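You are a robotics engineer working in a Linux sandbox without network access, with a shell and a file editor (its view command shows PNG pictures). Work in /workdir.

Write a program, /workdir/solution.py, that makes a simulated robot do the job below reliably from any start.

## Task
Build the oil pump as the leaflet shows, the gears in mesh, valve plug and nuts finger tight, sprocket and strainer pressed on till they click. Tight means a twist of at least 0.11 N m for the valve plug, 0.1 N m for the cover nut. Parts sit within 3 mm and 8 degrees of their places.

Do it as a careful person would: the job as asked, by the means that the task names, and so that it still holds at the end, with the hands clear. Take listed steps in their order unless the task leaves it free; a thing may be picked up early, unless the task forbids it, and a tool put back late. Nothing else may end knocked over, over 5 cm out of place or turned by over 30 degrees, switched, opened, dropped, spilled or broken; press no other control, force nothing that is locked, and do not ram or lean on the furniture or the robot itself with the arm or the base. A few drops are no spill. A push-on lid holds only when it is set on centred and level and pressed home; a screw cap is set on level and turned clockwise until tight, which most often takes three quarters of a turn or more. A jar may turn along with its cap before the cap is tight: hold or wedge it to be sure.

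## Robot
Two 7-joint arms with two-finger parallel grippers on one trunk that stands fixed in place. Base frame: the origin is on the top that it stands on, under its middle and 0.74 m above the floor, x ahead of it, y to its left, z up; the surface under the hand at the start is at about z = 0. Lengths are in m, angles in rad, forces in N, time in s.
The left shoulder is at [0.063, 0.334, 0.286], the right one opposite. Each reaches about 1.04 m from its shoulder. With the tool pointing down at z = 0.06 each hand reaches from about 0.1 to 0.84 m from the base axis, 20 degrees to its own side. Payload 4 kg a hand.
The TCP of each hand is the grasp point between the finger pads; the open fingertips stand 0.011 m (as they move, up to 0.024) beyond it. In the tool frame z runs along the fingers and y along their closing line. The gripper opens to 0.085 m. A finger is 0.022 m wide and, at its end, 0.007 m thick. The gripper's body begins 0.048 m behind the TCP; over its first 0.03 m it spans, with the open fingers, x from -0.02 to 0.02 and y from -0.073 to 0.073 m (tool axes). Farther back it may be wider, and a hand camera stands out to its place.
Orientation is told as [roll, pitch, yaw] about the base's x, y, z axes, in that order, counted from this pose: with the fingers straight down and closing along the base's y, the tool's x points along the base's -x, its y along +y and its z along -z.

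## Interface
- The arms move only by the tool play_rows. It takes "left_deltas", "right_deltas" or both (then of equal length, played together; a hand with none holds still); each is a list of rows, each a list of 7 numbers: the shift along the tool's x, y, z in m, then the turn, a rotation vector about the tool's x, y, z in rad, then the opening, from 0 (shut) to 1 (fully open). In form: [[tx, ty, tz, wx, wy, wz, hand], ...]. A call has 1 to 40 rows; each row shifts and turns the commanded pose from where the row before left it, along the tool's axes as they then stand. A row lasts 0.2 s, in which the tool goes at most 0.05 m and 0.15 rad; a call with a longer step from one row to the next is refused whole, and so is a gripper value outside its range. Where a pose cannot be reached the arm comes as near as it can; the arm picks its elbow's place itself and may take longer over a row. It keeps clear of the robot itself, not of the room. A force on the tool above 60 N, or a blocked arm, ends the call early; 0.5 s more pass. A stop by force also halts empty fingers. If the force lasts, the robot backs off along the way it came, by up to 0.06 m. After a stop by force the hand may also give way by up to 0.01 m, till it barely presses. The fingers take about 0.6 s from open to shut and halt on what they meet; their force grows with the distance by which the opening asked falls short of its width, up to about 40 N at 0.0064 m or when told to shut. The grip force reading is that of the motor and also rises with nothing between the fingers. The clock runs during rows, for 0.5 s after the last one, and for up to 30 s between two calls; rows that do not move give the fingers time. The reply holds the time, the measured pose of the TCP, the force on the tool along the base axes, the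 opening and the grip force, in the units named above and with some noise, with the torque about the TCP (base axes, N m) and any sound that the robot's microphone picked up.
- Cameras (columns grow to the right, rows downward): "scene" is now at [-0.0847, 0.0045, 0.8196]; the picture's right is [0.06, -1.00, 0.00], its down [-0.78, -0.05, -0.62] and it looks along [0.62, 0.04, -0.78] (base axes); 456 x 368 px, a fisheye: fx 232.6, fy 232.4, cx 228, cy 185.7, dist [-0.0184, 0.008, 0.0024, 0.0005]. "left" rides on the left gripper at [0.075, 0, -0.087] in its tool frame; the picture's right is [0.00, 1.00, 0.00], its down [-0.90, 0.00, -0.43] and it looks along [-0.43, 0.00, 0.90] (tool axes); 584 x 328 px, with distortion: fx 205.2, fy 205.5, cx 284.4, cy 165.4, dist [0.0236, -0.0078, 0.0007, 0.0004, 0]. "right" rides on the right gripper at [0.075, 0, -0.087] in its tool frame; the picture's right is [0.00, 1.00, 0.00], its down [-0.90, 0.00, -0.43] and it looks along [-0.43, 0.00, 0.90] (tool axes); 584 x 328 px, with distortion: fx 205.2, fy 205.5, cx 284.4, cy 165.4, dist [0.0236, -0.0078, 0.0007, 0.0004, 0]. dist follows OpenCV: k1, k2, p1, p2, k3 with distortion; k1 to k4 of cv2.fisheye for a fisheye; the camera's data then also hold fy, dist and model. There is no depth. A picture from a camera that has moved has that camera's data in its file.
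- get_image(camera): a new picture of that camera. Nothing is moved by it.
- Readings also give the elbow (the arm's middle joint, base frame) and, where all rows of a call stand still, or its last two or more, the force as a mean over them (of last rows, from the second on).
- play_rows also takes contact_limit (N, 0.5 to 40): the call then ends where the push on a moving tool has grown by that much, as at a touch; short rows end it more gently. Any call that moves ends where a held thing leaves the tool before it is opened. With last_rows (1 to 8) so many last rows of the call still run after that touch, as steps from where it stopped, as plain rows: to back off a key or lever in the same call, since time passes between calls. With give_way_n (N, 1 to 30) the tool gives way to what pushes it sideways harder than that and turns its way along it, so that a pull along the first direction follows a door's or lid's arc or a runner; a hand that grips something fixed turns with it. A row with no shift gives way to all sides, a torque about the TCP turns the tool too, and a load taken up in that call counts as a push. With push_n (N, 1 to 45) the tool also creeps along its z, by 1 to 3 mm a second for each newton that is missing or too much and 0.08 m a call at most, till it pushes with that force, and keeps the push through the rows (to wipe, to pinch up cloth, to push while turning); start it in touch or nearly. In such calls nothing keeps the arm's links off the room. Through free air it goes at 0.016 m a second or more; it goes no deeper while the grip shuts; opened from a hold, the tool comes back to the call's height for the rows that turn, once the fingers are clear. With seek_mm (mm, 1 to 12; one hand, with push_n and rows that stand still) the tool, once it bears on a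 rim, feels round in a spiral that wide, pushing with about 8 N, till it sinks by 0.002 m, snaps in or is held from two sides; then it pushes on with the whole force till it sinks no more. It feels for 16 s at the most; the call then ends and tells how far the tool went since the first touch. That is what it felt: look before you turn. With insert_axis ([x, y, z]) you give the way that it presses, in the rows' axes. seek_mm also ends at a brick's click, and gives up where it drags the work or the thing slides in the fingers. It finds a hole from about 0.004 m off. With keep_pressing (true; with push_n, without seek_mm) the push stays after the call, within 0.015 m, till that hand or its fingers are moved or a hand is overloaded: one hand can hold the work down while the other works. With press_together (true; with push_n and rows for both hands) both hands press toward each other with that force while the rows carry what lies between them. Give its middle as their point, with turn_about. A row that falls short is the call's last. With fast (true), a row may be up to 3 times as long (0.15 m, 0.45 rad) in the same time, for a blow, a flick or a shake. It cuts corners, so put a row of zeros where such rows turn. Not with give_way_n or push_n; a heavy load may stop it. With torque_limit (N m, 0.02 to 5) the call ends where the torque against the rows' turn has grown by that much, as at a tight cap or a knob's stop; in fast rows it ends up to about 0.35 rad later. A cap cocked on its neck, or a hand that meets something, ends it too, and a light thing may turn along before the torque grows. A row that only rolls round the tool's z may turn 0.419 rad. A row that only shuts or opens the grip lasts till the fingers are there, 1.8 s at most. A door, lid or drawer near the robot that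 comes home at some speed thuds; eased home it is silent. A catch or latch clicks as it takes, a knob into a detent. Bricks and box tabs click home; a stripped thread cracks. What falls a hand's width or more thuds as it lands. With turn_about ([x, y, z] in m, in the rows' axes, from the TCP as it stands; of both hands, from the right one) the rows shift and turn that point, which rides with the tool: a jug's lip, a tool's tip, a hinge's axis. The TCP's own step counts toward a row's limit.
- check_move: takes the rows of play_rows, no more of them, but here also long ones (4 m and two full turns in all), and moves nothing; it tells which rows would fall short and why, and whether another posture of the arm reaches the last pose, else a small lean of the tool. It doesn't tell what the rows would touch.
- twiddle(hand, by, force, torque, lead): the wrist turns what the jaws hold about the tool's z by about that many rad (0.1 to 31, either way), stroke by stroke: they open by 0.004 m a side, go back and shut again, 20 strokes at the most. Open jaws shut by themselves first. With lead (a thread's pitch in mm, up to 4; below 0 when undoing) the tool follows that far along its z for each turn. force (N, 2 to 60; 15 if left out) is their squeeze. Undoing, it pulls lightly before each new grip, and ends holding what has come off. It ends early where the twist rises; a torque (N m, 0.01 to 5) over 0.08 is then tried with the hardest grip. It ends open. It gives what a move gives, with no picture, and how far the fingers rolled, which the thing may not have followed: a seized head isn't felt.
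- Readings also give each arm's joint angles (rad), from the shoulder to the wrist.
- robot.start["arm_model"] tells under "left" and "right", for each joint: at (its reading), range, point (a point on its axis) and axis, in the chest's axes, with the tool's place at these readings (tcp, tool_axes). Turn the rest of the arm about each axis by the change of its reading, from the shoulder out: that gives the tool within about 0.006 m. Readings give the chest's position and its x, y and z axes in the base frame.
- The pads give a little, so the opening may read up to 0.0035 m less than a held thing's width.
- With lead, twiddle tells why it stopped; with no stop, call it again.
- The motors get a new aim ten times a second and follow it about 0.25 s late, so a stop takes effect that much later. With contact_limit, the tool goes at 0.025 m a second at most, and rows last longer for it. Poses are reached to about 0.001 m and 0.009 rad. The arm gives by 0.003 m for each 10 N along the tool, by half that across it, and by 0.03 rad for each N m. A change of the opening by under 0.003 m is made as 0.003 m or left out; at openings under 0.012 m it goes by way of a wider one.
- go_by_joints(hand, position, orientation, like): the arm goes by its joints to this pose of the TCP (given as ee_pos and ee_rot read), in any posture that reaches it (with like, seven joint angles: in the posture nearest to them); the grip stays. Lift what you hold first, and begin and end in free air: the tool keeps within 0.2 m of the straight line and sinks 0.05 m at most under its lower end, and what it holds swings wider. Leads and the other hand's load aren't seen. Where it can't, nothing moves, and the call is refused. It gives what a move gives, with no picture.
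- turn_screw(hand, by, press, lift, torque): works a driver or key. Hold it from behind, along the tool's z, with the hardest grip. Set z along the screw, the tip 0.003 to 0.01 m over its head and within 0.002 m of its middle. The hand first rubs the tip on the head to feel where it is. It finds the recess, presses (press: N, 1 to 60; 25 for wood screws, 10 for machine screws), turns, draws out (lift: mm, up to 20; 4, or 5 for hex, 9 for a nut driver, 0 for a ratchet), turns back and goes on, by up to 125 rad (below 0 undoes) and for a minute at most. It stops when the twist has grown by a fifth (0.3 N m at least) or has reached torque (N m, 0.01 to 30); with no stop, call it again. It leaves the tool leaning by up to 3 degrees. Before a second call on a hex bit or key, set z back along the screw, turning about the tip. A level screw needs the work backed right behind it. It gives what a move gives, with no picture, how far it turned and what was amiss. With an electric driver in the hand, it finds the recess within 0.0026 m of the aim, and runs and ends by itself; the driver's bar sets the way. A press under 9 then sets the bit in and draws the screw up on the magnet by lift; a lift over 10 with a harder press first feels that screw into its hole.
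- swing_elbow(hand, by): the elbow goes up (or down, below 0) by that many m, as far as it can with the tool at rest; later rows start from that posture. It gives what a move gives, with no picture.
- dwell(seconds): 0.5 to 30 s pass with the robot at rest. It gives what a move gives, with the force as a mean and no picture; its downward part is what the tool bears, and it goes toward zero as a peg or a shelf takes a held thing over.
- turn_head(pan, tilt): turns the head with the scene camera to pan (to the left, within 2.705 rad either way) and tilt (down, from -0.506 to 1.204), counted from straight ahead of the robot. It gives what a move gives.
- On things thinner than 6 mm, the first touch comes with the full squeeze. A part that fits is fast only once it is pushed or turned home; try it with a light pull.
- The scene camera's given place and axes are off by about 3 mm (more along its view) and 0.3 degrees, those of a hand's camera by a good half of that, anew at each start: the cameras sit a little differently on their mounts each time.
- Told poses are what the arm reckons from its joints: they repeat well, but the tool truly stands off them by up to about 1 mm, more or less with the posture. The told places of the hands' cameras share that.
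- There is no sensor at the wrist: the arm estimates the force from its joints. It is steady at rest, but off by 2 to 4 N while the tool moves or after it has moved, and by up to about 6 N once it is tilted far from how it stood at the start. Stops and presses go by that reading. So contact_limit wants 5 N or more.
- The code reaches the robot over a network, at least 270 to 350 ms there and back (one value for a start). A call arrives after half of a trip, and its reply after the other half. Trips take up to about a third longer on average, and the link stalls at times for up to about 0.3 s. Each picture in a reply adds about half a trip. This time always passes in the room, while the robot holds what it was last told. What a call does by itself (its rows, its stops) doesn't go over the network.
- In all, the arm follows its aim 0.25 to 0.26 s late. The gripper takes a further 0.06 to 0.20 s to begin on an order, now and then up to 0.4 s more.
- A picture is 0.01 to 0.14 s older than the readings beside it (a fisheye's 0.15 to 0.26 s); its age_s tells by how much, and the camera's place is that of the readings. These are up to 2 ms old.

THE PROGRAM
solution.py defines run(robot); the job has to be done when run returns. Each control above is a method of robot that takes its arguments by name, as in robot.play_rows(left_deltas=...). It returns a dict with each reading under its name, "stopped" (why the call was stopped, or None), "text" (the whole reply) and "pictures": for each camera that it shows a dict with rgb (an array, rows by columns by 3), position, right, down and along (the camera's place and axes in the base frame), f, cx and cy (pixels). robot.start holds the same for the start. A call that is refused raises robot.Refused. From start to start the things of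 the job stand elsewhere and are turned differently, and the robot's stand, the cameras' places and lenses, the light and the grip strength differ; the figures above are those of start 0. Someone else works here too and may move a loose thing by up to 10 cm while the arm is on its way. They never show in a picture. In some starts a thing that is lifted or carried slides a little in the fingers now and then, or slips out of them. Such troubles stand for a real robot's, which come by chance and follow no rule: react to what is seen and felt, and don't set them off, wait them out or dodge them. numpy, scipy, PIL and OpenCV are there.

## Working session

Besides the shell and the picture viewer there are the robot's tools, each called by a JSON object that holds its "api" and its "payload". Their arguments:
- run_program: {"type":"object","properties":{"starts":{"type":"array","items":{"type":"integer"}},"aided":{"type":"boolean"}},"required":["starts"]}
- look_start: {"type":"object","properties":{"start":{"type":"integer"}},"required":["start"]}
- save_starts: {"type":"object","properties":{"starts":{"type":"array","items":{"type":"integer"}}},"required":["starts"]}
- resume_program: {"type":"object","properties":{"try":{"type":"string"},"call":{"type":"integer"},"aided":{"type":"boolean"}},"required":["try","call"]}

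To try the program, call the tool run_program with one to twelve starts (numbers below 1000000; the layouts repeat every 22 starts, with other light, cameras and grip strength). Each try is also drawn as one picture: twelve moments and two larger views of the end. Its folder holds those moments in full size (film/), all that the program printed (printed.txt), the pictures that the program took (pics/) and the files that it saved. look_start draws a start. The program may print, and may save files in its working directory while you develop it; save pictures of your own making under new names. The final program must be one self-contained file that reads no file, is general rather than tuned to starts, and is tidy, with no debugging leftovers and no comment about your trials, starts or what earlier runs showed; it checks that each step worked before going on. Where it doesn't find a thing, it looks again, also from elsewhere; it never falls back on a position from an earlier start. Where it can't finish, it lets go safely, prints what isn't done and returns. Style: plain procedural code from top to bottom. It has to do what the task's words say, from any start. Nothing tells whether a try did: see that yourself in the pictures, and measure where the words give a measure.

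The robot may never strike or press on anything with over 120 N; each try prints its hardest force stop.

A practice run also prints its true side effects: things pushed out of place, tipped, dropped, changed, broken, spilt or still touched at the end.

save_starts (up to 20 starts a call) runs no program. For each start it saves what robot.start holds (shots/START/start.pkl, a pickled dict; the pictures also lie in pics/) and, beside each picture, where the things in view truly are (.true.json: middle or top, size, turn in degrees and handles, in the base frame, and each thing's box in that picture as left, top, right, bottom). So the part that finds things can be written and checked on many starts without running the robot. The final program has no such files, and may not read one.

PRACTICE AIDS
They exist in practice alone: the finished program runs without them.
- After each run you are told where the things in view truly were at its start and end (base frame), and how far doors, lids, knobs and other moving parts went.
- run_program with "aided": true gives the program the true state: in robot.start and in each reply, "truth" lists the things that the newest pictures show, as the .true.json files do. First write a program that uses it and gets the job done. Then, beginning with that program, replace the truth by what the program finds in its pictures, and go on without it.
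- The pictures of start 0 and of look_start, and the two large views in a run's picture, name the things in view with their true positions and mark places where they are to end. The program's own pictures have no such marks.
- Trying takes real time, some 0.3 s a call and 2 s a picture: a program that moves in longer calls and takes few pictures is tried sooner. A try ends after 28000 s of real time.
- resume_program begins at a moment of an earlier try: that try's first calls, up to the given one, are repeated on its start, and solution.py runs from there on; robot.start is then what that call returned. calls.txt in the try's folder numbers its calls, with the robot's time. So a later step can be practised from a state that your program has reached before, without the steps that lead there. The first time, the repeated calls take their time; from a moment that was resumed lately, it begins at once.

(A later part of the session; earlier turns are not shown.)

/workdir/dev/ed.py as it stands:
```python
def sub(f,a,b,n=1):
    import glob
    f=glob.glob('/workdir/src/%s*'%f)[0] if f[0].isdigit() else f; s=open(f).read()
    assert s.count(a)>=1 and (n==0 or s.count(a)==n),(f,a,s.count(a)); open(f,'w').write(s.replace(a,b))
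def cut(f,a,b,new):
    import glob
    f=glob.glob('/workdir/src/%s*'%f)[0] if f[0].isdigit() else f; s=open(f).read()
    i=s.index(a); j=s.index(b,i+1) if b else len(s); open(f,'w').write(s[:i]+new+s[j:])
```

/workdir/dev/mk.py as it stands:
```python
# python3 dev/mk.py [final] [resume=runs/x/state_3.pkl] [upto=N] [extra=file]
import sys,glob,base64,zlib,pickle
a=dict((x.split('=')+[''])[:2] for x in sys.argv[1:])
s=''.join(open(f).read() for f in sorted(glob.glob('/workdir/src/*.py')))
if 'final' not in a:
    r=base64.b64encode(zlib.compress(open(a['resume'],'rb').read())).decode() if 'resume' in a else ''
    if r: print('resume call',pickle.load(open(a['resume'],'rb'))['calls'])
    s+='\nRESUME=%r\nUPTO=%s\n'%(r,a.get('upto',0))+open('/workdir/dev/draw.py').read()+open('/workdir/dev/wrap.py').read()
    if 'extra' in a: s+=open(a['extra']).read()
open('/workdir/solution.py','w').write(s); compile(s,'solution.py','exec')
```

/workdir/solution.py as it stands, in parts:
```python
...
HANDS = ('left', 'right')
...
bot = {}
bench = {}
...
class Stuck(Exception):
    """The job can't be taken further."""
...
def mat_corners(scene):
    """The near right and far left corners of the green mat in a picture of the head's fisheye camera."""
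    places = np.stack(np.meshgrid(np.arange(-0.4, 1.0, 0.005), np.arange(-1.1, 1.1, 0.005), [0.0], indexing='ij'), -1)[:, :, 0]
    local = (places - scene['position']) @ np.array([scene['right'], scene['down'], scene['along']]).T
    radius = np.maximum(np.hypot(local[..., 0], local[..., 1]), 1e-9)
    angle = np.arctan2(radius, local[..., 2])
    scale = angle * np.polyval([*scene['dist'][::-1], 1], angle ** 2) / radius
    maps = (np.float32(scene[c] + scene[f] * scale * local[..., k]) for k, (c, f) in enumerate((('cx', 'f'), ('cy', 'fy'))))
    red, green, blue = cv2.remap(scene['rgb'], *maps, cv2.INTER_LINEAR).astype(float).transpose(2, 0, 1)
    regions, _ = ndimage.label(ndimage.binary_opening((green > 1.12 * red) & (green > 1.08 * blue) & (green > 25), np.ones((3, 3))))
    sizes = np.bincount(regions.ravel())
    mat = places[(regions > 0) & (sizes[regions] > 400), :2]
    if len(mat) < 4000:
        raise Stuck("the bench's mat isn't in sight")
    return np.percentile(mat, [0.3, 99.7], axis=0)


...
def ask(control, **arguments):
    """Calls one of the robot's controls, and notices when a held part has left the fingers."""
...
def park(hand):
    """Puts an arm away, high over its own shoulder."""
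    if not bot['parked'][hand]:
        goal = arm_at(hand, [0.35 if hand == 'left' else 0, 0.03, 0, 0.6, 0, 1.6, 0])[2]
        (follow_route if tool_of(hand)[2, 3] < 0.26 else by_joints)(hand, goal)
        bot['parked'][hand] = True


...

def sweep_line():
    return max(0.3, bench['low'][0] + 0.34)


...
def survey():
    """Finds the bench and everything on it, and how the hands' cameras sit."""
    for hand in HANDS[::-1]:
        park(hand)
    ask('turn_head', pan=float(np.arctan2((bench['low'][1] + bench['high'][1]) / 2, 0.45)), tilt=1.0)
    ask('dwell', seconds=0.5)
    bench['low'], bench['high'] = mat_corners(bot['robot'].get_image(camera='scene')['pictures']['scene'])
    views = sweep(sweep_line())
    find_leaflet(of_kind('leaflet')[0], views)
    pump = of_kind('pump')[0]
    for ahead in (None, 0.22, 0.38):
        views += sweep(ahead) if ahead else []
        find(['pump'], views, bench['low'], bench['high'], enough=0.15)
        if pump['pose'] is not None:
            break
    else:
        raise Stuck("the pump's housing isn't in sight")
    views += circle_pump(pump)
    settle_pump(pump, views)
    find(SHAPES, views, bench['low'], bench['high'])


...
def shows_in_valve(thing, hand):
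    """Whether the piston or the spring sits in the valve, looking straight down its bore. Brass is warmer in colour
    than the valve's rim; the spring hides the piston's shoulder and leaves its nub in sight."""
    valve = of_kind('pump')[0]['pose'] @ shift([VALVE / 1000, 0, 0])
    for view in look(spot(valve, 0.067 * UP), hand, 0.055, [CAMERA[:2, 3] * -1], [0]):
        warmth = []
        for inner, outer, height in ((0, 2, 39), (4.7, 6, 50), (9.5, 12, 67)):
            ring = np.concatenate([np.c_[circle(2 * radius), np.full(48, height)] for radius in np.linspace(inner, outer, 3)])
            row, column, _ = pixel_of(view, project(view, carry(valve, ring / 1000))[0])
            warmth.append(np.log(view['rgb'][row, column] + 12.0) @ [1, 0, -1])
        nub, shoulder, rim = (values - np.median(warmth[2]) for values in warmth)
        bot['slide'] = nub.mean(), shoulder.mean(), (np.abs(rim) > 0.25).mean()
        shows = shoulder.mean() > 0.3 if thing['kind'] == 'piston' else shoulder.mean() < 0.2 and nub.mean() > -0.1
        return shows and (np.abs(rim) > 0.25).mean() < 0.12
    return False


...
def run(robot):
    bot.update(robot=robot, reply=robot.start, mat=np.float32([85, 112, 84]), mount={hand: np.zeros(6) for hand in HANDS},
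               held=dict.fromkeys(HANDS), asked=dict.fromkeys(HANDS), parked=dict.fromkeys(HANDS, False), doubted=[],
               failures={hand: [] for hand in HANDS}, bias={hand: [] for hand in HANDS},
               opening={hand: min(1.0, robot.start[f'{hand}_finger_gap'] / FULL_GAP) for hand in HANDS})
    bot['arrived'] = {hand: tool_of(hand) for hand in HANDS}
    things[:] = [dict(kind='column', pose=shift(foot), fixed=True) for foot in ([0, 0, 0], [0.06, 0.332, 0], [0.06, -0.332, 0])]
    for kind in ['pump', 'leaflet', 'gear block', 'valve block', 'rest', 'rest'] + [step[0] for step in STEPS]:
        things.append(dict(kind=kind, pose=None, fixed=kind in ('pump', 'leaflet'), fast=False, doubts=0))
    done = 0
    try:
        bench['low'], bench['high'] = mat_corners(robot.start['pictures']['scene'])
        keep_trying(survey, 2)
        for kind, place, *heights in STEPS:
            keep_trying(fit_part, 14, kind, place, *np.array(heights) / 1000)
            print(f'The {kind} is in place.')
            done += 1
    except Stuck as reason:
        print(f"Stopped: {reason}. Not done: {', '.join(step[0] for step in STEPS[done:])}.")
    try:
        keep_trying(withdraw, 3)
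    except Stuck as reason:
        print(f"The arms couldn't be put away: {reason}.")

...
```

{"api": "run_program", "payload": {"starts": [116,120,121,122,123,124], "aided": true}}

```text
start 116: the program ran to its end; ended at 2072 s after 662 calls; force stops 0; side effects: none; picture: runs/029_start116/film.png
truly, at the start (base frame, m): idler gear middle [0.364, -0.034, 0.017], turned -13.0 degrees; drive gear middle [0.247, -0.018, 0.037], turned -125.0 degrees; relief spring middle [0.397, -0.263, 0.012], turned 68.0 degrees; red gasket middle [0.37, 0.076, 0.017], turned -94.0 degrees; pump cover middle [0.412, -0.492, 0.011], turned -63.0 degrees; cover nut middle [0.337, -0.123, 0.015], turned 82.0 degrees; cover nut middle [0.455, -0.362, 0.005], turned -19.0 degrees; cover nut middle [0.319, -0.439, 0.008], turned 88.0 degrees; pickup strainer middle [0.176, 0.217, 0.016], turned 168.0 degrees; leaflet middle [0.606, -0.141, 0.133], turned -93.0 degrees; cover rest middle [0.379, -0.377, 0.008], turned -90.0 degrees; valve block middle [0.272, -0.437, 0.012], turned -91.0 degrees; gasket rest middle [0.37, 0.076, 0.008], turned -94.0 degrees
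truly, at the end (base frame, m): red gasket middle [0.286, -0.163, 0.053], turned -90.0 degrees; pump cover middle [0.286, -0.163, 0.064], turned -90.0 degrees; cover nut middle [0.316, -0.124, 0.068], turned -6.0 degrees; cover nut middle [0.258, -0.124, 0.068], turned -157.0 degrees; drive sprocket middle [0.287, -0.147, 0.084], turned 120.0 degrees; pickup strainer middle [0.287, -0.07, 0.057], turned -160.0 degrees
clock 2072 cpu 120 calls 662 placed 14 setbacks 0

start 120: the program ran to its end; ended at 1811 s after 582 calls; force stops 0; side effects: none; picture: runs/029_start120/film.png
truly, at the start (base frame, m): idler gear middle [0.175, 0.103, 0.012], turned 155.0 degrees; drive gear middle [0.399, -0.078, 0.037], turned -15.0 degrees; relief piston middle [0.389, -0.289, 0.012], turned -48.0 degrees; relief spring middle [0.467, -0.281, 0.012], turned -178.0 degrees; red gasket middle [0.43, 0.058, 0.017], turned -75.0 degrees; pump cover middle [0.44, -0.423, 0.022], turned 121.0 degrees; valve plug middle [0.342, -0.297, 0.011], turned 76.0 degrees; cover nut middle [0.397, -0.138, 0.005], turned 81.0 degrees; cover nut middle [0.494, -0.24, 0.005], turned 90.0 degrees; drive sprocket middle [0.17, -0.301, 0.01], turned -59.0 degrees; pickup strainer middle [0.159, -0.049, 0.016], turned -19.0 degrees; leaflet middle [0.631, -0.162, 0.133], turned -90.0 degrees; gasket rest middle [0.43, 0.058, 0.008], turned -75.0 degrees; cover rest middle [0.381, -0.385, 0.008], turned -106.0 degrees; valve block middle [0.262, -0.427, 0.012], turned -90.0 degrees; gear block middle [0.257, 0.103, 0.008], turned -90.0 degrees
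truly, at the end (base frame, m): pump cover middle [0.287, -0.163, 0.064], turned -90.0 degrees; cover nut middle [0.258, -0.2, 0.068], turned -4.0 degrees; cover nut middle [0.258, -0.124, 0.068], turned -94.0 degrees; cover nut middle [0.316, -0.124, 0.068], turned 84.0 degrees; drive sprocket middle [0.287, -0.147, 0.084], turned -65.0 degrees; pickup strainer middle [0.287, -0.07, 0.057], turned 14.0 degrees
clock 1811 cpu 114 calls 582 placed 14 setbacks 0

start 121: the program ran to its end; ended at 2190 s after 737 calls; force stops 0; side effects: none; picture: runs/029_start121/film.png
truly, at the start (base frame, m): idler gear middle [0.406, -0.042, 0.012], turned -80.0 degrees; drive gear middle [0.441, -0.106, 0.037], turned 23.0 degrees; relief piston middle [0.319, -0.519, 0.012], turned -78.0 degrees; relief spring middle [0.248, -0.3, 0.006], turned -165.0 degrees; red gasket middle [0.395, 0.032, 0.017], turned -98.0 degrees; pump cover middle [0.396, -0.226, 0.016], turned -141.0 degrees; cover nut middle [0.368, -0.318, 0.005], turned 137.0 degrees; cover nut middle [0.338, -0.12, 0.015], turned 3.0 degrees; cover nut middle [0.276, -0.358, 0.017], turned -166.0 degrees; drive sprocket middle [0.383, -0.478, 0.01], turned -41.0 degrees; pickup strainer middle [0.145, 0.117, 0.016], turned -153.0 degrees; leaflet middle [0.596, -0.235, 0.133], turned -95.0 degrees; cover rest middle [0.379, -0.377, 0.008], turned -90.0 degrees; gasket rest middle [0.395, 0.032, 0.008], turned -98.0 degrees; valve block middle [0.247, -0.422, 0.012], turned -82.0 degrees; gear block middle [0.257, 0.103, 0.008], turned -90.0 degrees
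truly, at the end (base frame, m): red gasket middle [0.286, -0.162, 0.053], turned -91.0 degrees; pump cover middle [0.287, -0.162, 0.064], turned -90.0 degrees; valve plug middle [0.287, -0.244, 0.069], turned 45.0 degrees; cover nut middle [0.316, -0.2, 0.068], turned -68.0 degrees; cover nut middle [0.258, -0.2, 0.068], turned -10.0 degrees; cover nut middle [0.316, -0.124, 0.068], turned -5.0 degrees; drive sprocket middle [0.287, -0.147, 0.084], turned 30.0 degrees; pickup strainer middle [0.287, -0.07, 0.057], turned 0.0 degrees
clock 2189 cpu 132 calls 737 placed 14 setbacks 1

start 122: the program ran to its end; ended at 1887 s after 586 calls; force stops 0; side effects: none; picture: runs/029_start122/film.png
truly, at the start (base frame, m): idler gear middle [0.273, 0.261, 0.012], turned -178.0 degrees; relief spring middle [0.344, -0.026, 0.012], turned 85.0 degrees; red gasket middle [0.35, 0.082, 0.017], turned -91.0 degrees; pump cover middle [0.376, -0.311, 0.026], turned 15.0 degrees; cover nut middle [0.279, -0.294, 0.005], turned -104.0 degrees; cover nut middle [0.311, -0.035, 0.005], turned 131.0 degrees; cover nut middle [0.35, -0.468, 0.005], turned 137.0 degrees; cover nut middle [0.307, -0.422, 0.005], turned -48.0 degrees; drive sprocket middle [0.389, -0.209, 0.01], turned -91.0 degrees; pickup strainer middle [0.365, -0.13, 0.016], turned 145.0 degrees; cover rest middle [0.362, -0.339, 0.008], turned -77.0 degrees; leaflet middle [0.559, -0.083, 0.133], turned -91.0 degrees; valve block middle [0.212, -0.377, 0.012], turned -90.0 degrees; gasket rest middle [0.35, 0.082, 0.008], turned -91.0 degrees
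truly, at the end (base frame, m): red gasket middle [0.237, -0.113, 0.053], turned -90.0 degrees; pump cover middle [0.237, -0.113, 0.064], turned -90.0 degrees; cover nut middle [0.208, -0.074, 0.068], turned 111.0 degrees; cover nut middle [0.266, -0.074, 0.068], turned -127.0 degrees; drive sprocket middle [0.237, -0.097, 0.084], turned -106.0 degrees; pickup strainer middle [0.237, -0.02, 0.057], turned -156.0 degrees
clock 1886 cpu 124 calls 586 placed 14 setbacks 0

start 123: the program ran to its end; ended at 1854 s after 595 calls; force stops 0; side effects: none; picture: runs/029_start123/film.png
truly, at the start (base frame, m): idler gear middle [0.173, 0.1, 0.012], turned -113.0 degrees; drive gear middle [0.185, -0.162, 0.037], turned 12.0 degrees; relief piston middle [0.399, -0.438, 0.012], turned -166.0 degrees; red gasket middle [0.368, 0.093, 0.017], turned -61.0 degrees; pump cover middle [0.437, -0.225, 0.011], turned -97.0 degrees; cover nut middle [0.464, -0.432, 0.005], turned -58.0 degrees; cover nut middle [0.506, -0.463, 0.005], turned 98.0 degrees; cover nut middle [0.468, -0.373, 0.005], turned -120.0 degrees; pickup strainer middle [0.167, -0.057, 0.016], turned 74.0 degrees; cover rest middle [0.379, -0.377, 0.008], turned -90.0 degrees; leaflet middle [0.615, -0.213, 0.133], turned -94.0 degrees; valve block middle [0.244, -0.425, 0.012], turned -92.0 degrees; gasket rest middle [0.368, 0.093, 0.008], turned -61.0 degrees; gear block middle [0.257, 0.103, 0.008], turned -90.0 degrees
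truly, at the end (base frame, m): red gasket middle [0.288, -0.162, 0.053], turned -90.0 degrees; pump cover middle [0.287, -0.163, 0.064], turned -90.0 degrees; valve plug middle [0.287, -0.244, 0.069], turned 105.0 degrees; cover nut middle [0.258, -0.124, 0.068], turned -127.0 degrees; cover nut middle [0.258, -0.2, 0.068], turned 142.0 degrees; cover nut middle [0.316, -0.2, 0.068], turned 23.0 degrees; drive sprocket middle [0.287, -0.147, 0.084], turned -169.0 degrees; pickup strainer middle [0.287, -0.07, 0.057], turned 4.0 degrees
clock 1854 cpu 122 calls 595 placed 14 setbacks 0

start 124: the program ran to its end; ended at 1803 s after 560 calls; force stops 0; side effects: none; picture: runs/029_start124/film.png
truly, at the start (base frame, m): idler gear middle [0.322, -0.071, 0.022], turned 97.0 degrees; drive gear middle [0.149, -0.128, 0.037], turned 142.0 degrees; relief piston middle [0.43, -0.142, 0.012], turned -2.0 degrees; relief spring middle [0.468, -0.192, 0.012], turned 165.0 degrees; red gasket middle [0.398, 0.037, 0.017], turned -109.0 degrees; pump cover middle [0.404, -0.46, 0.02], turned -40.0 degrees; valve plug middle [0.388, -0.286, 0.011], turned -106.0 degrees; cover nut middle [0.23, -0.297, 0.007], turned 148.0 degrees; cover nut middle [0.495, -0.359, 0.005], turned -76.0 degrees; cover nut middle [0.419, -0.206, 0.005], turned -139.0 degrees; drive sprocket middle [0.181, -0.365, 0.01], turned 71.0 degrees; pickup strainer middle [0.401, 0.186, 0.016], turned -25.0 degrees; leaflet middle [0.603, -0.117, 0.133], turned -94.0 degrees; cover rest middle [0.369, -0.379, 0.008], turned -101.0 degrees; gasket rest middle [0.398, 0.037, 0.008], turned -109.0 degrees; valve block middle [0.262, -0.427, 0.012], turned -90.0 degrees
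truly, at the end (base frame, m): pump cover middle [0.287, -0.162, 0.064], turned -90.0 degrees; valve plug middle [0.287, -0.244, 0.069], turned -135.0 degrees; cover nut middle [0.258, -0.2, 0.068], turned -8.0 degrees; cover nut middle [0.316, -0.2, 0.068], turned -67.0 degrees; cover nut middle [0.316, -0.124, 0.068], turned 111.0 degrees; cover nut middle [0.258, -0.124, 0.068], turned 126.0 degrees; drive sprocket middle [0.287, -0.146, 0.084], turned 52.0 degrees; pickup strainer middle [0.287, -0.07, 0.057], turned 3.0 degrees
clock 1803 cpu 110 calls 560 placed 14 setbacks 0
```

```bash
cd /workdir && python3 dev/sum.py 029 | sed 's/ REFUSED go_by_joints it found no way there; nothing moved/R/g' | cut -c1-400; cat src/25_arm.py; head -12 src/20_models.py
```

```text
029_start116 2071.6s spin:h-1.1 | idle:h0.0 | driv:h0.9 | pist:v[1.03 0.74 0. ],h0.0 | spri:v[ 1.02 -0.56 0. ],h0.0 | plug:h-0.6 | gask:h-0.2 | cove:h-1.2 | nut:h-0.9 | nut:down,h-0.7 | nut:down,h-0.8 | nut:down,!!489R,!!491R,!!492R,h-0.3 | spro:sus@564,slid@566,SLID@566[-1.1 0.1 -0.6]t0/6,h1.4,press_on@582,snap,h0.3 | stra:down,!!639R,!!640R,!!642R,snap,h0.8
029_start120 1811.1s spin:h-0.1 | idle:h0.7 | driv:h0.9 | pist:v[1.15 0.76 0. ],h0.0 | spri:v[ 1.06 -0.58 0. ],h0.0 | plug:h-0.5 | gask:h0.2 | cove:h-0.9 | nut:h-0.2 | nut:h-0.6 | nut:down,h-0.4 | nut:down,h-0.4 | spro:snap,h0.7 | stra:!!556R,!!558R,!!560R,sus@564,snap,h1.2
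029_start121 2189.4s spin:h-0.7 | idle:h-0.2 | driv:h0.3 | pist:v[1.01 0.81 0. ],h0.0 | spri:!!179R,down,sus@191,slid@193,SLID@193[ 0.3 -1.1 -1. ]t90/64,!!220R,!!221R,!!222R,SLID@228[-0. -1. 0.8]t179/0,v[ 1.02 -0.7 0. ],h0.0 | plug:down,!!264R,h-0.6 | gask:h-0.8 | cove:h-1.4 | nut:thud,{the nut slipped out of the fingers@387},down,h-0.1 | nut:down,h-0.6 | nut:down,h-0.2 | nut:h-1.0 | spro:snap,h1.
029_start122 1886.4s spin:h-2.0 | idle:h-0.0 | driv:h0.0 | pist:v[0.68 0.83 0. ],h0.0 | spri:v[ 1.08 -0.47 0. ],h0.0 | plug:down,h-1.0 | gask:h-0.4 | cove:h-1.8 | nut:h-0.8 | nut:h-1.0 | nut:h-1.4 | nut:down,h-0.6 | spro:snap,h0.4 | stra:feel,snap,h0.7
029_start123 1854.3s spin:h-2.5 | idle:h0.2 | driv:h0.2 | pist:v[1.13 0.93 0. ],h0.0 | spri:v[ 1.08 -0.33 0. ],h0.0 | plug:down,down,!!252R,!!253R,h-0.5 | gask:h-0.3 | cove:h-1.3 | nut:h0.0 | nut:h-0.4 | nut:h-0.5 | nut:h-0.9 | spro:snap,h1.0 | stra:snap,h1.2
029_start124 1803.1s spin:h-0.8 | idle:h-0.1 | driv:h-0.0 | pist:v[0.98 0.73 0. ],h0.0 | spri:v[ 1.03 -0.56 0. ],h0.0 | plug:h-0.9 | gask:h-0.7 | cove:h-1.8 | nut:h-1.3 | nut:SLID@346[ 10.8 -28. 52.9]t0/0,h-0.9 | nut:h-0.7 | nut:down,!!429R,!!431R,h-0.9 | spro:snap,h0.2 | stra:!!537R,sus@541,slid@543,SLID@543[0.2 4.2 3.2]t1/9,feel,snap,h-0.1


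# ---------------------------------------------------------------- the arms and grippers

SHOULDERS = {'left': np.array([0.06, 0.33, 0.286]), 'right': np.array([0.06, -0.33, 0.286])}
SIDES = {'left': 1, 'right': -1}
UPPER_ARM, FOREARM, WRIST = 0.4208, 0.3144, 0.3095
UNBENT = np.zeros(7)
FULL_GAP = 0.085
DOWNWARD = about_y(np.pi)
CAMERA = shift([0.075, 0, -0.087]) @ about_y(-0.4452) @ about_z(np.pi / 2)


def fingertip(gap):
    """How far the fingertips stand beyond the TCP at this opening."""
    return np.sqrt(0.0567 ** 2 - (0.0372 - (FULL_GAP - gap) / 2) ** 2) - 0.0318


def gripper_boxes(narrow, wide):
    """Low and high corners of boxes that hold one half of the gripper as it opens from narrow to wide."""
    inner, outer, far, near = narrow / 2, wide / 2, fingertip(narrow), fingertip(wide)
    return np.array([[[-0.011, inner, near - 0.038], [0.011, outer + 0.007, far]],
                     [[-0.009, inner, near - 0.042], [0.009, outer + 0.0135, far - 0.006]],
                     [[-0.014, inner + 0.002, near - 0.056], [0.014, outer + 0.034, far - 0.041]],
                     [[-0.020, inner + 0.002, -0.060], [0.020, outer / 2 + 0.056, far - 0.054]],
                     [[-0.020, -0.010, -0.097], [0.020, outer / 4 + 0.067, -0.048]],
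                     [[-0.058, -0.010, -0.180], [0.099, 0.024, -0.083]],
                     [[-0.042, -0.010, -0.360], [0.042, 0.044, -0.083]]])


def box_corners(boxes):
    picks = np.indices((2, 2, 2)).reshape(3, -1).T
    return boxes[:, picks, [0, 1, 2]]


def joints_for(hand, tools, like=UNBENT):
    """Joint angles, elbow up, for these tool poses, and how far each posture is from its nearest limit (rad).
    The wrist is turned as it would be after a short move from the posture like."""
    side = SIDES[hand]
    wrist = spot(tools, [0, 0, -WRIST]) - SHOULDERS[hand]
    heading, distance = np.arctan2(wrist[..., 1], wrist[..., 0]), np.linalg.norm(wrist, axis=-1)
    bend = np.arccos(np.clip((distance ** 2 - UPPER_ARM ** 2 - FOREARM ** 2) / (2 * UPPER_ARM * FOREARM), -1, 1))
    lean = np.arccos(wrist[..., 2] / distance) - np.arctan2(FOREARM * np.sin(bend), UPPER_ARM + FOREARM * np.cos(bend))
    rest = inverse(about_z(heading) @ about_y(lean + bend)) @ tools @ about_z(np.pi)
    k = np.where(rest[..., 0, 2] * np.cos(like[..., 4]) + rest[..., 1, 2] * np.sin(side * like[..., 4]) >= 0, 1, -1)
    angles = np.stack([-side * heading, lean, 0 * lean, bend, side * np.arctan2(k * rest[..., 1, 2], k * rest[..., 0, 2]),
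                       k * tilt_of(rest), side * np.arctan2(k * rest[..., 2, 1], -k * rest[..., 2, 0])], -1)
    angles = like + (angles - like + np.pi) % (2 * np.pi) - np.pi
    spare = np.minimum(np.array([2.9, 2.1, 1, 2.5, 3, 2.0, 3.0]) - np.abs(angles), 1).min(-1)
    return angles, np.minimum(spare, bend - 0.25)


def arm_at(hand, angles):
    """Elbow, wrist and tool pose at these joint angles."""
    side, q = SIDES[hand], np.moveaxis(np.asarray(angles, float), -1, 0)
    elbow = shift(SHOULDERS[hand]) @ about_z(-side * q[0]) @ about_y(q[1]) @ shift(UPPER_ARM * UP)
    wrist = elbow @ about_z(side * q[2]) @ about_y(q[3]) @ shift(FOREARM * UP)
    tool = wrist @ about_z(side * q[4]) @ about_y(q[5]) @ about_z(side * q[6] + np.pi) @ shift(WRIST * UP)
    return elbow[..., :3, 3], wrist[..., :3, 3], tool


def filled(model, grid, points):
    cell = ((points - model['corner']) / model['cell']).astype(np.int32)
    return grid[tuple(np.clip(cell[..., i], 0, grid.shape[i] - 1) for i in range(3))]


def solid_edges(piece, spacing):
    """Samples along a solid's rims and upright edges, with the normals of the two faces that meet there."""
    top = np.c_[piece['outline'], np.full(len(piece['outline']), piece['high'])] / 1000
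    low = np.c_[piece['outline'] * piece['foot'], np.full(len(top), piece['low'])] / 1000
    ahead = np.roll(top, -1, 0) - top
```

View /workdir/runs/029_start124/film.png

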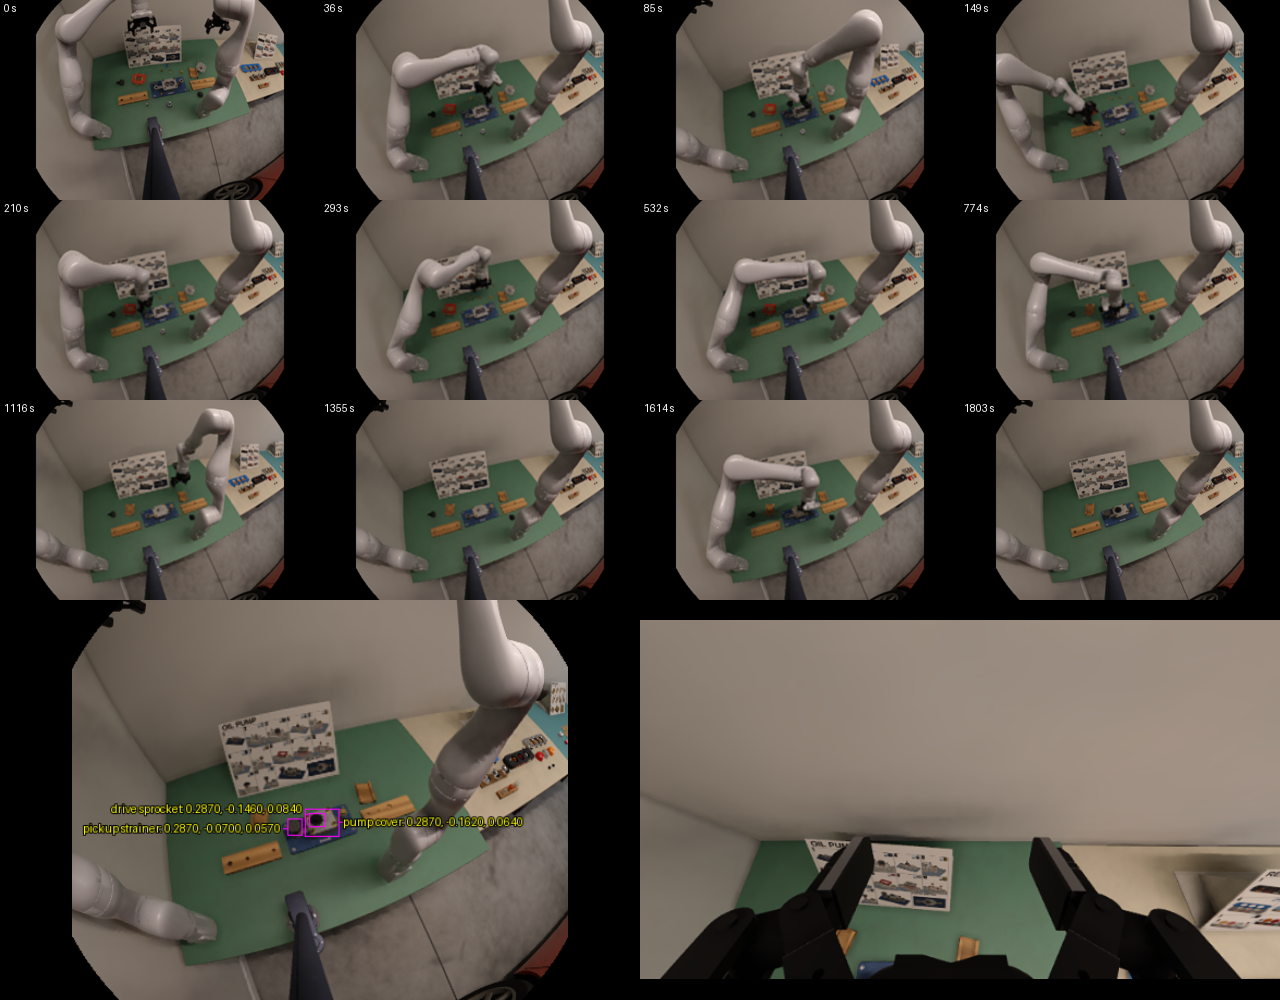

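```bash
cd /workdir && cp -r src /tmp/src_bak_029 && python3 - <<'EOF'
exec(open('/workdir/dev/ed.py').read())
sub('60',"""        bot['slide'] = nub.mean(), shoulder.mean(), (np.abs(rim) > 0.25).mean()
""","")
sub('20',"""def filled(model, grid, points):
""","""# ---------------------------------------------------------------- models made from the shapes

def filled(model, grid, points):
    \"\"\"The values of a voxel grid at these points.\"\"\"
""")
sub('35','''in a picture of the head's fisheye camera."""''','''in a picture of the head's fisheye camera, or None."""''')
sub('35','''    if len(mat) < 4000:
        raise Stuck("the bench's mat isn't in sight")
    return np.percentile(mat, [0.3, 99.7], axis=0)''','''    return np.percentile(mat, [0.3, 99.7], axis=0) if len(mat) > 4000 else None''')
sub('45','''def sweep_line():
''','''def scene_toward(pan):
    ask('turn_head', pan=float(pan), tilt=1.0)
    ask('dwell', seconds=0.5)
    return bot['robot'].get_image(camera='scene')['pictures']['scene']


def find_bench(scene):
    """Notes the corners of the bench's mat; turns the head if this picture doesn't show it."""
    corners = mat_corners(scene)
    for pan in (0, -0.5, 0.5):
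        if corners is None:
            corners = mat_corners(scene_toward(pan))
    if corners is None:
        raise Stuck("the bench's mat isn't in sight")
    bench['low'], bench['high'] = corners


def sweep_line():
    """How far ahead of the robot the hands pass to see the whole bench."""
''')
sub('45','''    for hand in HANDS[::-1]:
        park(hand)
    ask('turn_head', pan=float(np.arctan2((bench['low'][1] + bench['high'][1]) / 2, 0.45)), tilt=1.0)
    ask('dwell', seconds=0.5)
    bench['low'], bench['high'] = mat_corners(bot['robot'].get_image(camera='scene')['pictures']['scene'])
''','''    for hand in HANDS[::-1]:
        park(hand)
    find_bench(scene_toward(np.arctan2((bench['low'][1] + bench['high'][1]) / 2, 0.45)))
''')
sub('60',"""        bench['low'], bench['high'] = mat_corners(robot.start['pictures']['scene'])
""","""        find_bench(robot.start['pictures']['scene'])
""")
EOF
python3 dev/mk.py final; awk '{l=length($0); if(l>120)a++; if(l>130)b++; if(l>140)c++; if(l>150)d++} END{print NR,a,b,c,d}' solution.py; python3 -m pyflakes solution.py 2>&1 | head -3; python3 -m black --version 2>&1 | head -1; head -5 runs/029_start124/calls.txt; grep -m3 twiddle runs/029_start124/calls.txt; ls runs/029_start124
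```

```text
1926 111 57 23 6
python3.13: No module named pyflakes
python3.13: No module named black
1 8.0 s go_by_joints
2 15.7 s go_by_joints
3 17.2 s turn_head
4 18.5 s dwell
5 18.8 s get_image
222 481.0 s twiddle
223 532.4 s twiddle
224 543.7 s twiddle
calls.txt
film
film.png
log.txt
ov
pics
pk
printed.txt
solution.py
state_0.pkl
state_1.pkl
state_10.pkl
state_11.pkl
state_12.pkl
state_13.pkl
state_14.pkl
state_2.pkl
state_3.pkl
state_4.pkl
state_5.pkl
state_6.pkl
state_7.pkl
state_8.pkl
state_9.pkl
state_99.pkl
track.pkl
```

```bash
cd /workdir && grep -nE '^.{131,}$' src/*.py | sed 's/^src\///' | cut -d: -f1,3- | sed -E 's/^([0-9]+)[a-z_.]*:/\1|/'
```

```text
10|LOOKS = {None: {}, 'steel': dict(grey=1, black=0.7), 'mirror': dict(grey=1, black=1, dim=0.6), 'black': dict(black=1, grey=0.6, dim=0.3),
10|         'plate': dict(plate=1), 'blue': dict(blue=1, plate=0.2), 'wood': dict(wood=1), 'brass': dict(brass=1), 'red': dict(red=1),
10|         'print': dict(plate=1, grey=1, black=0.7), 'paper': dict(grey=1, black=1, plate=1, blue=1, wood=1, brass=1, red=1, dim=1)}
10|                 solid(circle(30, INLET), 10, 41, 'steel'), solid(circle(28, VALVE), 10, 67, 'steel'), solid(slab(42, 11, y=-51), 9, 10, 'print')]
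10|    'drive gear': (9, [solid(circle(11.8), 0, 11.5, 'mirror'), solid(GEAR, 11.5, 35.5, 'mirror'), solid(circle(11.8), 35.5, 73.5, 'mirror')]),
10|    'plug': (6, [solid(circle(13.8), 0.5, 8.5, 'brass'), solid(circle(22.5), 8.5, 10, 'brass'), solid(hexagon(18.5), 10, 21.3, 'brass')]),
10|    'strainer': (48, [solid(circle(15.8), 0, 11.3, 'black'), solid(circle(21), 11.3, 13, 'black'), solid(circle(17.4), 13, 37, 'black'),
10|    'gear block': (1, [solid(slab(210, 64, 3), 0, 16, 'wood')] + [solid(circle(d, x), 2, 16, None) for d, x in ((13.5, -84), (13.5, 12), (18.5, 79))]),
30|    view = dict(hand=hand, told=told, tool=told @ inverse(CAMERA), rgb=rgb.astype(np.uint8), f=f, centre=centre, labels=label_colours(rgb),
30|        rays = np.dstack([(np.indices(view['depth'].shape)[::-1].transpose(1, 2, 0) - view['centre']) / view['f'], np.ones(view['depth'].shape)]) @ view['axes'].T
30|                known |= wide & (shows_as(material) > 0.5)[view['labels']] | wide & ~slim & np.isin(LABELS, blends)[view['labels']]
30|        move = 1.4 * np.linalg.solve(normal + damping[:, None, None] * np.eye(len(ways)), (pull @ ways.T)[..., None])[..., 0] @ ways
30|            slope = np.c_[-slope[:, :3] @ view['axes'], -np.cross(points - view['eye'], slope[:, :3]) @ view['axes'], slope[:, [0, 1, 2, 5]]]
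35|LEANING = {'pump': (0,), 'gear block': (0,), 'valve block': (0,), 'rest': (0,), 'gasket': (0, 0.25, 0.5), 'cover': (0, 0.25, 0.5, np.pi),
35|LARGE_TO_SMALL = (('pump',), ('gasket', 'cover', 'gear block', 'valve block'), ('rest', 'strainer', 'sprocket', 'drive gear', 'idler gear'),
35|    return np.zeros(len(points), bool) if pose is None else (np.abs(carry(inverse(pose), points)[:, :2] - [0.025, 0]) < [0.08, 0.045]).all(1)
35|        own += sum(weight * colours_of(kind)[view[name][row[seen], column[seen]]].sum() for name, weight in (('labels', 0.4), ('fresh', 0.6)))
35|        poses, scores = fit_poses(model, views, np.array([rested(kind, pose, others) for pose in (*poses, *upright)]), (3,) + widths, count, FLAT)
35|    heat = ndimage.uniform_filter(votes, np.clip([width / VOXEL, width / VOXEL, model['height'] / VOXEL], 2, [99, 99, 5]).astype(int)).max(2)
35|        levels = (0,) if LEANING.get(kind) == (0,) else (0, 0.009, 0.016) + (0.0285, 0.053, 0.063) * int(over_housing(place[None])[0])
35|            poses, scores = fit_poses(model, near, poses, widths, 90 if model['size'] > 0.1 else 60, FLAT if len(levels) == 1 else np.eye(6))
35|        middles, shakes = spot(best, model['middle']), chance.normal(size=(2, 12, count, 3)) * np.linspace(0, 1, 12)[:, None, None]
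35|        poses = (shift(middles + 0.004 * shakes[0]) @ turned(0.01 / model['size'] * shakes[1]) @ shift(-middles) @ best).reshape(-1, 4, 4)
35|        found = [guess for kind in dict.fromkeys(thing['kind'] for thing in wanted) for guess in candidates(kind, views, voxels, count)]
35|                found += [guess for guess in candidates_on_housing(thing['kind'], views) if np.all((low < middle_of(guess)[:2]) & (middle_of(guess)[:2] < high))]
35|    spots = np.array([[x, y, 0] for x in (-0.16, -0.153, -0.144, -0.12) for y in (-0.235, -0.22, -0.2, -0.12, -0.04, 0.04, 0.12, 0.2, 0.22, 0.235)])
35|    regions, _ = ndimage.label(ndimage.binary_opening((green > 1.12 * red) & (green > 1.08 * blue) & (green > 25), np.ones((3, 3))))
40|    links = np.concatenate([np.linspace(a, b, 6) for a, b in ((SHOULDERS[hand], elbow), (elbow, wrist), (wrist, spot(tool, [0, 0, -0.1])))])
40|        cost += 1.0 * ((np.linalg.norm(tools[:, :3, 3] - failed[:3, 3], axis=1) < 0.05) & (np.abs(tools - failed).max((1, 2)) < 0.3))
40|    """A view from a hand's camera, in the frame of the tool's readings, from which the camera's told place stands off a little."""
40|    points = points_of(others_than(bot['held'][hand]), tools[:, :3, 3].mean(0), np.ptp(tools[:, :2, 3], axis=0).sum() / 2 + 0.4, 0.06)
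40|    return min(path_room(hand, arm_at(hand, path)[2]), link_room(hand, path).min() + 0.015, 10 * spare[1:].min()) - 0.02 * strained_lift
45|            goal = shift([ahead, (bench['low'][1] + bench['high'][1]) / 2 + SIDES[hand] * offset, 0.185]) @ about_z(SIDES[hand] * np.pi / 2) @ DOWNWARD
45|    tools = (shift(place) @ about_z(every(30))[:, None, None] @ about_y(np.array(leans))[:, None] @ DOWNWARD @ offsets).reshape(-1, 4, 4)
45|        extra += 2 * filled(model, model['core'], carry(inverse(other['pose']), place + np.linspace(0.06, 1, 60)[:, None, None] * rays)).any(0)
45|    hand = min(HANDS, key=lambda name: np.sort(price(name, tools, room) + extra)[len(tools) // 40] + 0.4 * bot['parked'][name] - 0.8 * (name == hand))
45|    for place in places + [middle_of(thing) for thing in others_than() if not thing['fixed'] and model_of(thing['kind'])['size'] > 0.1]:
50|    'gasket': [((x, 0, 1), 80, past, every(180), abs(x) / 40 + 0.4 * (6 - past)) for x in (0, -8, 8, -16, 16) for past in (6, 4, -0.5)],
50|    'cover': [((x, 0, 5), 79.5, 3, every(180), abs(x) / 20) for x in (0, -12, 12)] + [((-AXLE, 0, 17.5), 26, 3.5, every(15), 0.8)],
50|            for reach, across in [(past, 0)] + [corner for corner in PAD_SPOTS if corner[0] <= past and corner != (past, 0) and kind != 'gasket']:
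50|        rooms[:, steep] = [np.minimum(room_at(tools[steep], style['width'], gap, points), most) for gap, most in zip(gaps, (1, 0.003, 0.0012))]
50|                best = dict(style, cost=costs[k], hand=hand, pose=thing['pose'], grip=inverse(thing['pose']) @ tools[k], gap=gaps[k])
50|        pose = min((turned(sign * angle * unit(grip[:3, 1] * [1, 1, 0])) for sign in (1, -1)), key=lambda option: (option @ grip)[2, 2])
50|    way = max(0.022 * about_z(every(15))[:, :3, 0], key=lambda way: sum(np.log(tree.query(hull + k * way)[0].min()) for k in (0.2, 0.4, 0.7, 1)))
50|    touches = [(0, x) for x in (0, 0.005, -0.005, 0.009, -0.009)] + [(side * lean, side * 0.011) for lean in (0.25, 0.5) for side in (1, -1)]
50|                 max(overlap(thing['kind'], shift(height * UP) @ thing['pose'], [other]) for height in np.arange(1, 8) * 0.004) > 0.015), None)
60|    free = [*np.eye(6)[:2]] + [np.eye(6)[2], *axes[:2]] * (abs(thing['pose'][2, 2]) < 0.9995).item() + [axes[2]] * (not plan['round'])
60|    thing.update(in_hand=shift(miss[:3, 3] * [1, 0, 1]) @ about_y(turn_of(miss)[1]) @ inverse(plan['grip']), width=width, doubts=0)
60|    thing.update(shown=inverse(tool) @ poses[0], in_hand=thing['in_hand'] @ shift(share * change[:3, 3]) @ turned(share * turn_of(change)))
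60|    sinks, swings = (grid.reshape(-1, 1) for grid in np.meshgrid([-0.001, 0, 0.001, 0.0025, 0.0045, 0.007, 0.01], [0, 0.1, -0.1, 0.2, -0.2, 0.35, -0.35]))
60|        tools = shift(places + (tool_of(hand)[2, 3] - lowest(hand, tool_of(hand)) + 0.002) * UP)[:, None] @ about_z(every(20)) @ turned(turn_of(tool_of(hand)))
60|STEPS = [('spindle', (AXLE, 0, 16.5), 12, 7, 1.5), ('idler gear', (AXLE, 0, 28.5), 33, 18, 11.5), ('drive gear', (-AXLE, 0, 17), 24, 7, 0.5),
60|         ('piston', (VALVE, 0, 15), 52, 48, 43), ('spring', (VALVE, 0, 33.5), 33.5, 29, 23.5), ('plug', (VALVE, 0, 58.5), 8.5, 6.8, 1),
60|    costs = price(hand, ends, release_room(ends, thing['width'], points_of(others_than(thing), ends[0, :3, 3], 0.2, 0.025)).clip(0.0006))
60|    return fit_poses(model_of('pump'), [view], pump['pose'][None], (2, 1.5, 1, 1, 0.7, 0.7), 1200, FLAT)[0][0] @ seats[costs.argmin()]
60|    guesses = (shift(np.outer([0, 0.003, 0.006, 0.01, 0.015, 0.021, 0.028], UP))[:, None] @ seat @ about_z(spins)).reshape(-1, 4, 4)
60|    return offset is not None and np.linalg.norm(offset[:2, 3]) < 0.003 and -0.004 < offset[2, 3] < reach and tilt_of(offset) < 0.15
```

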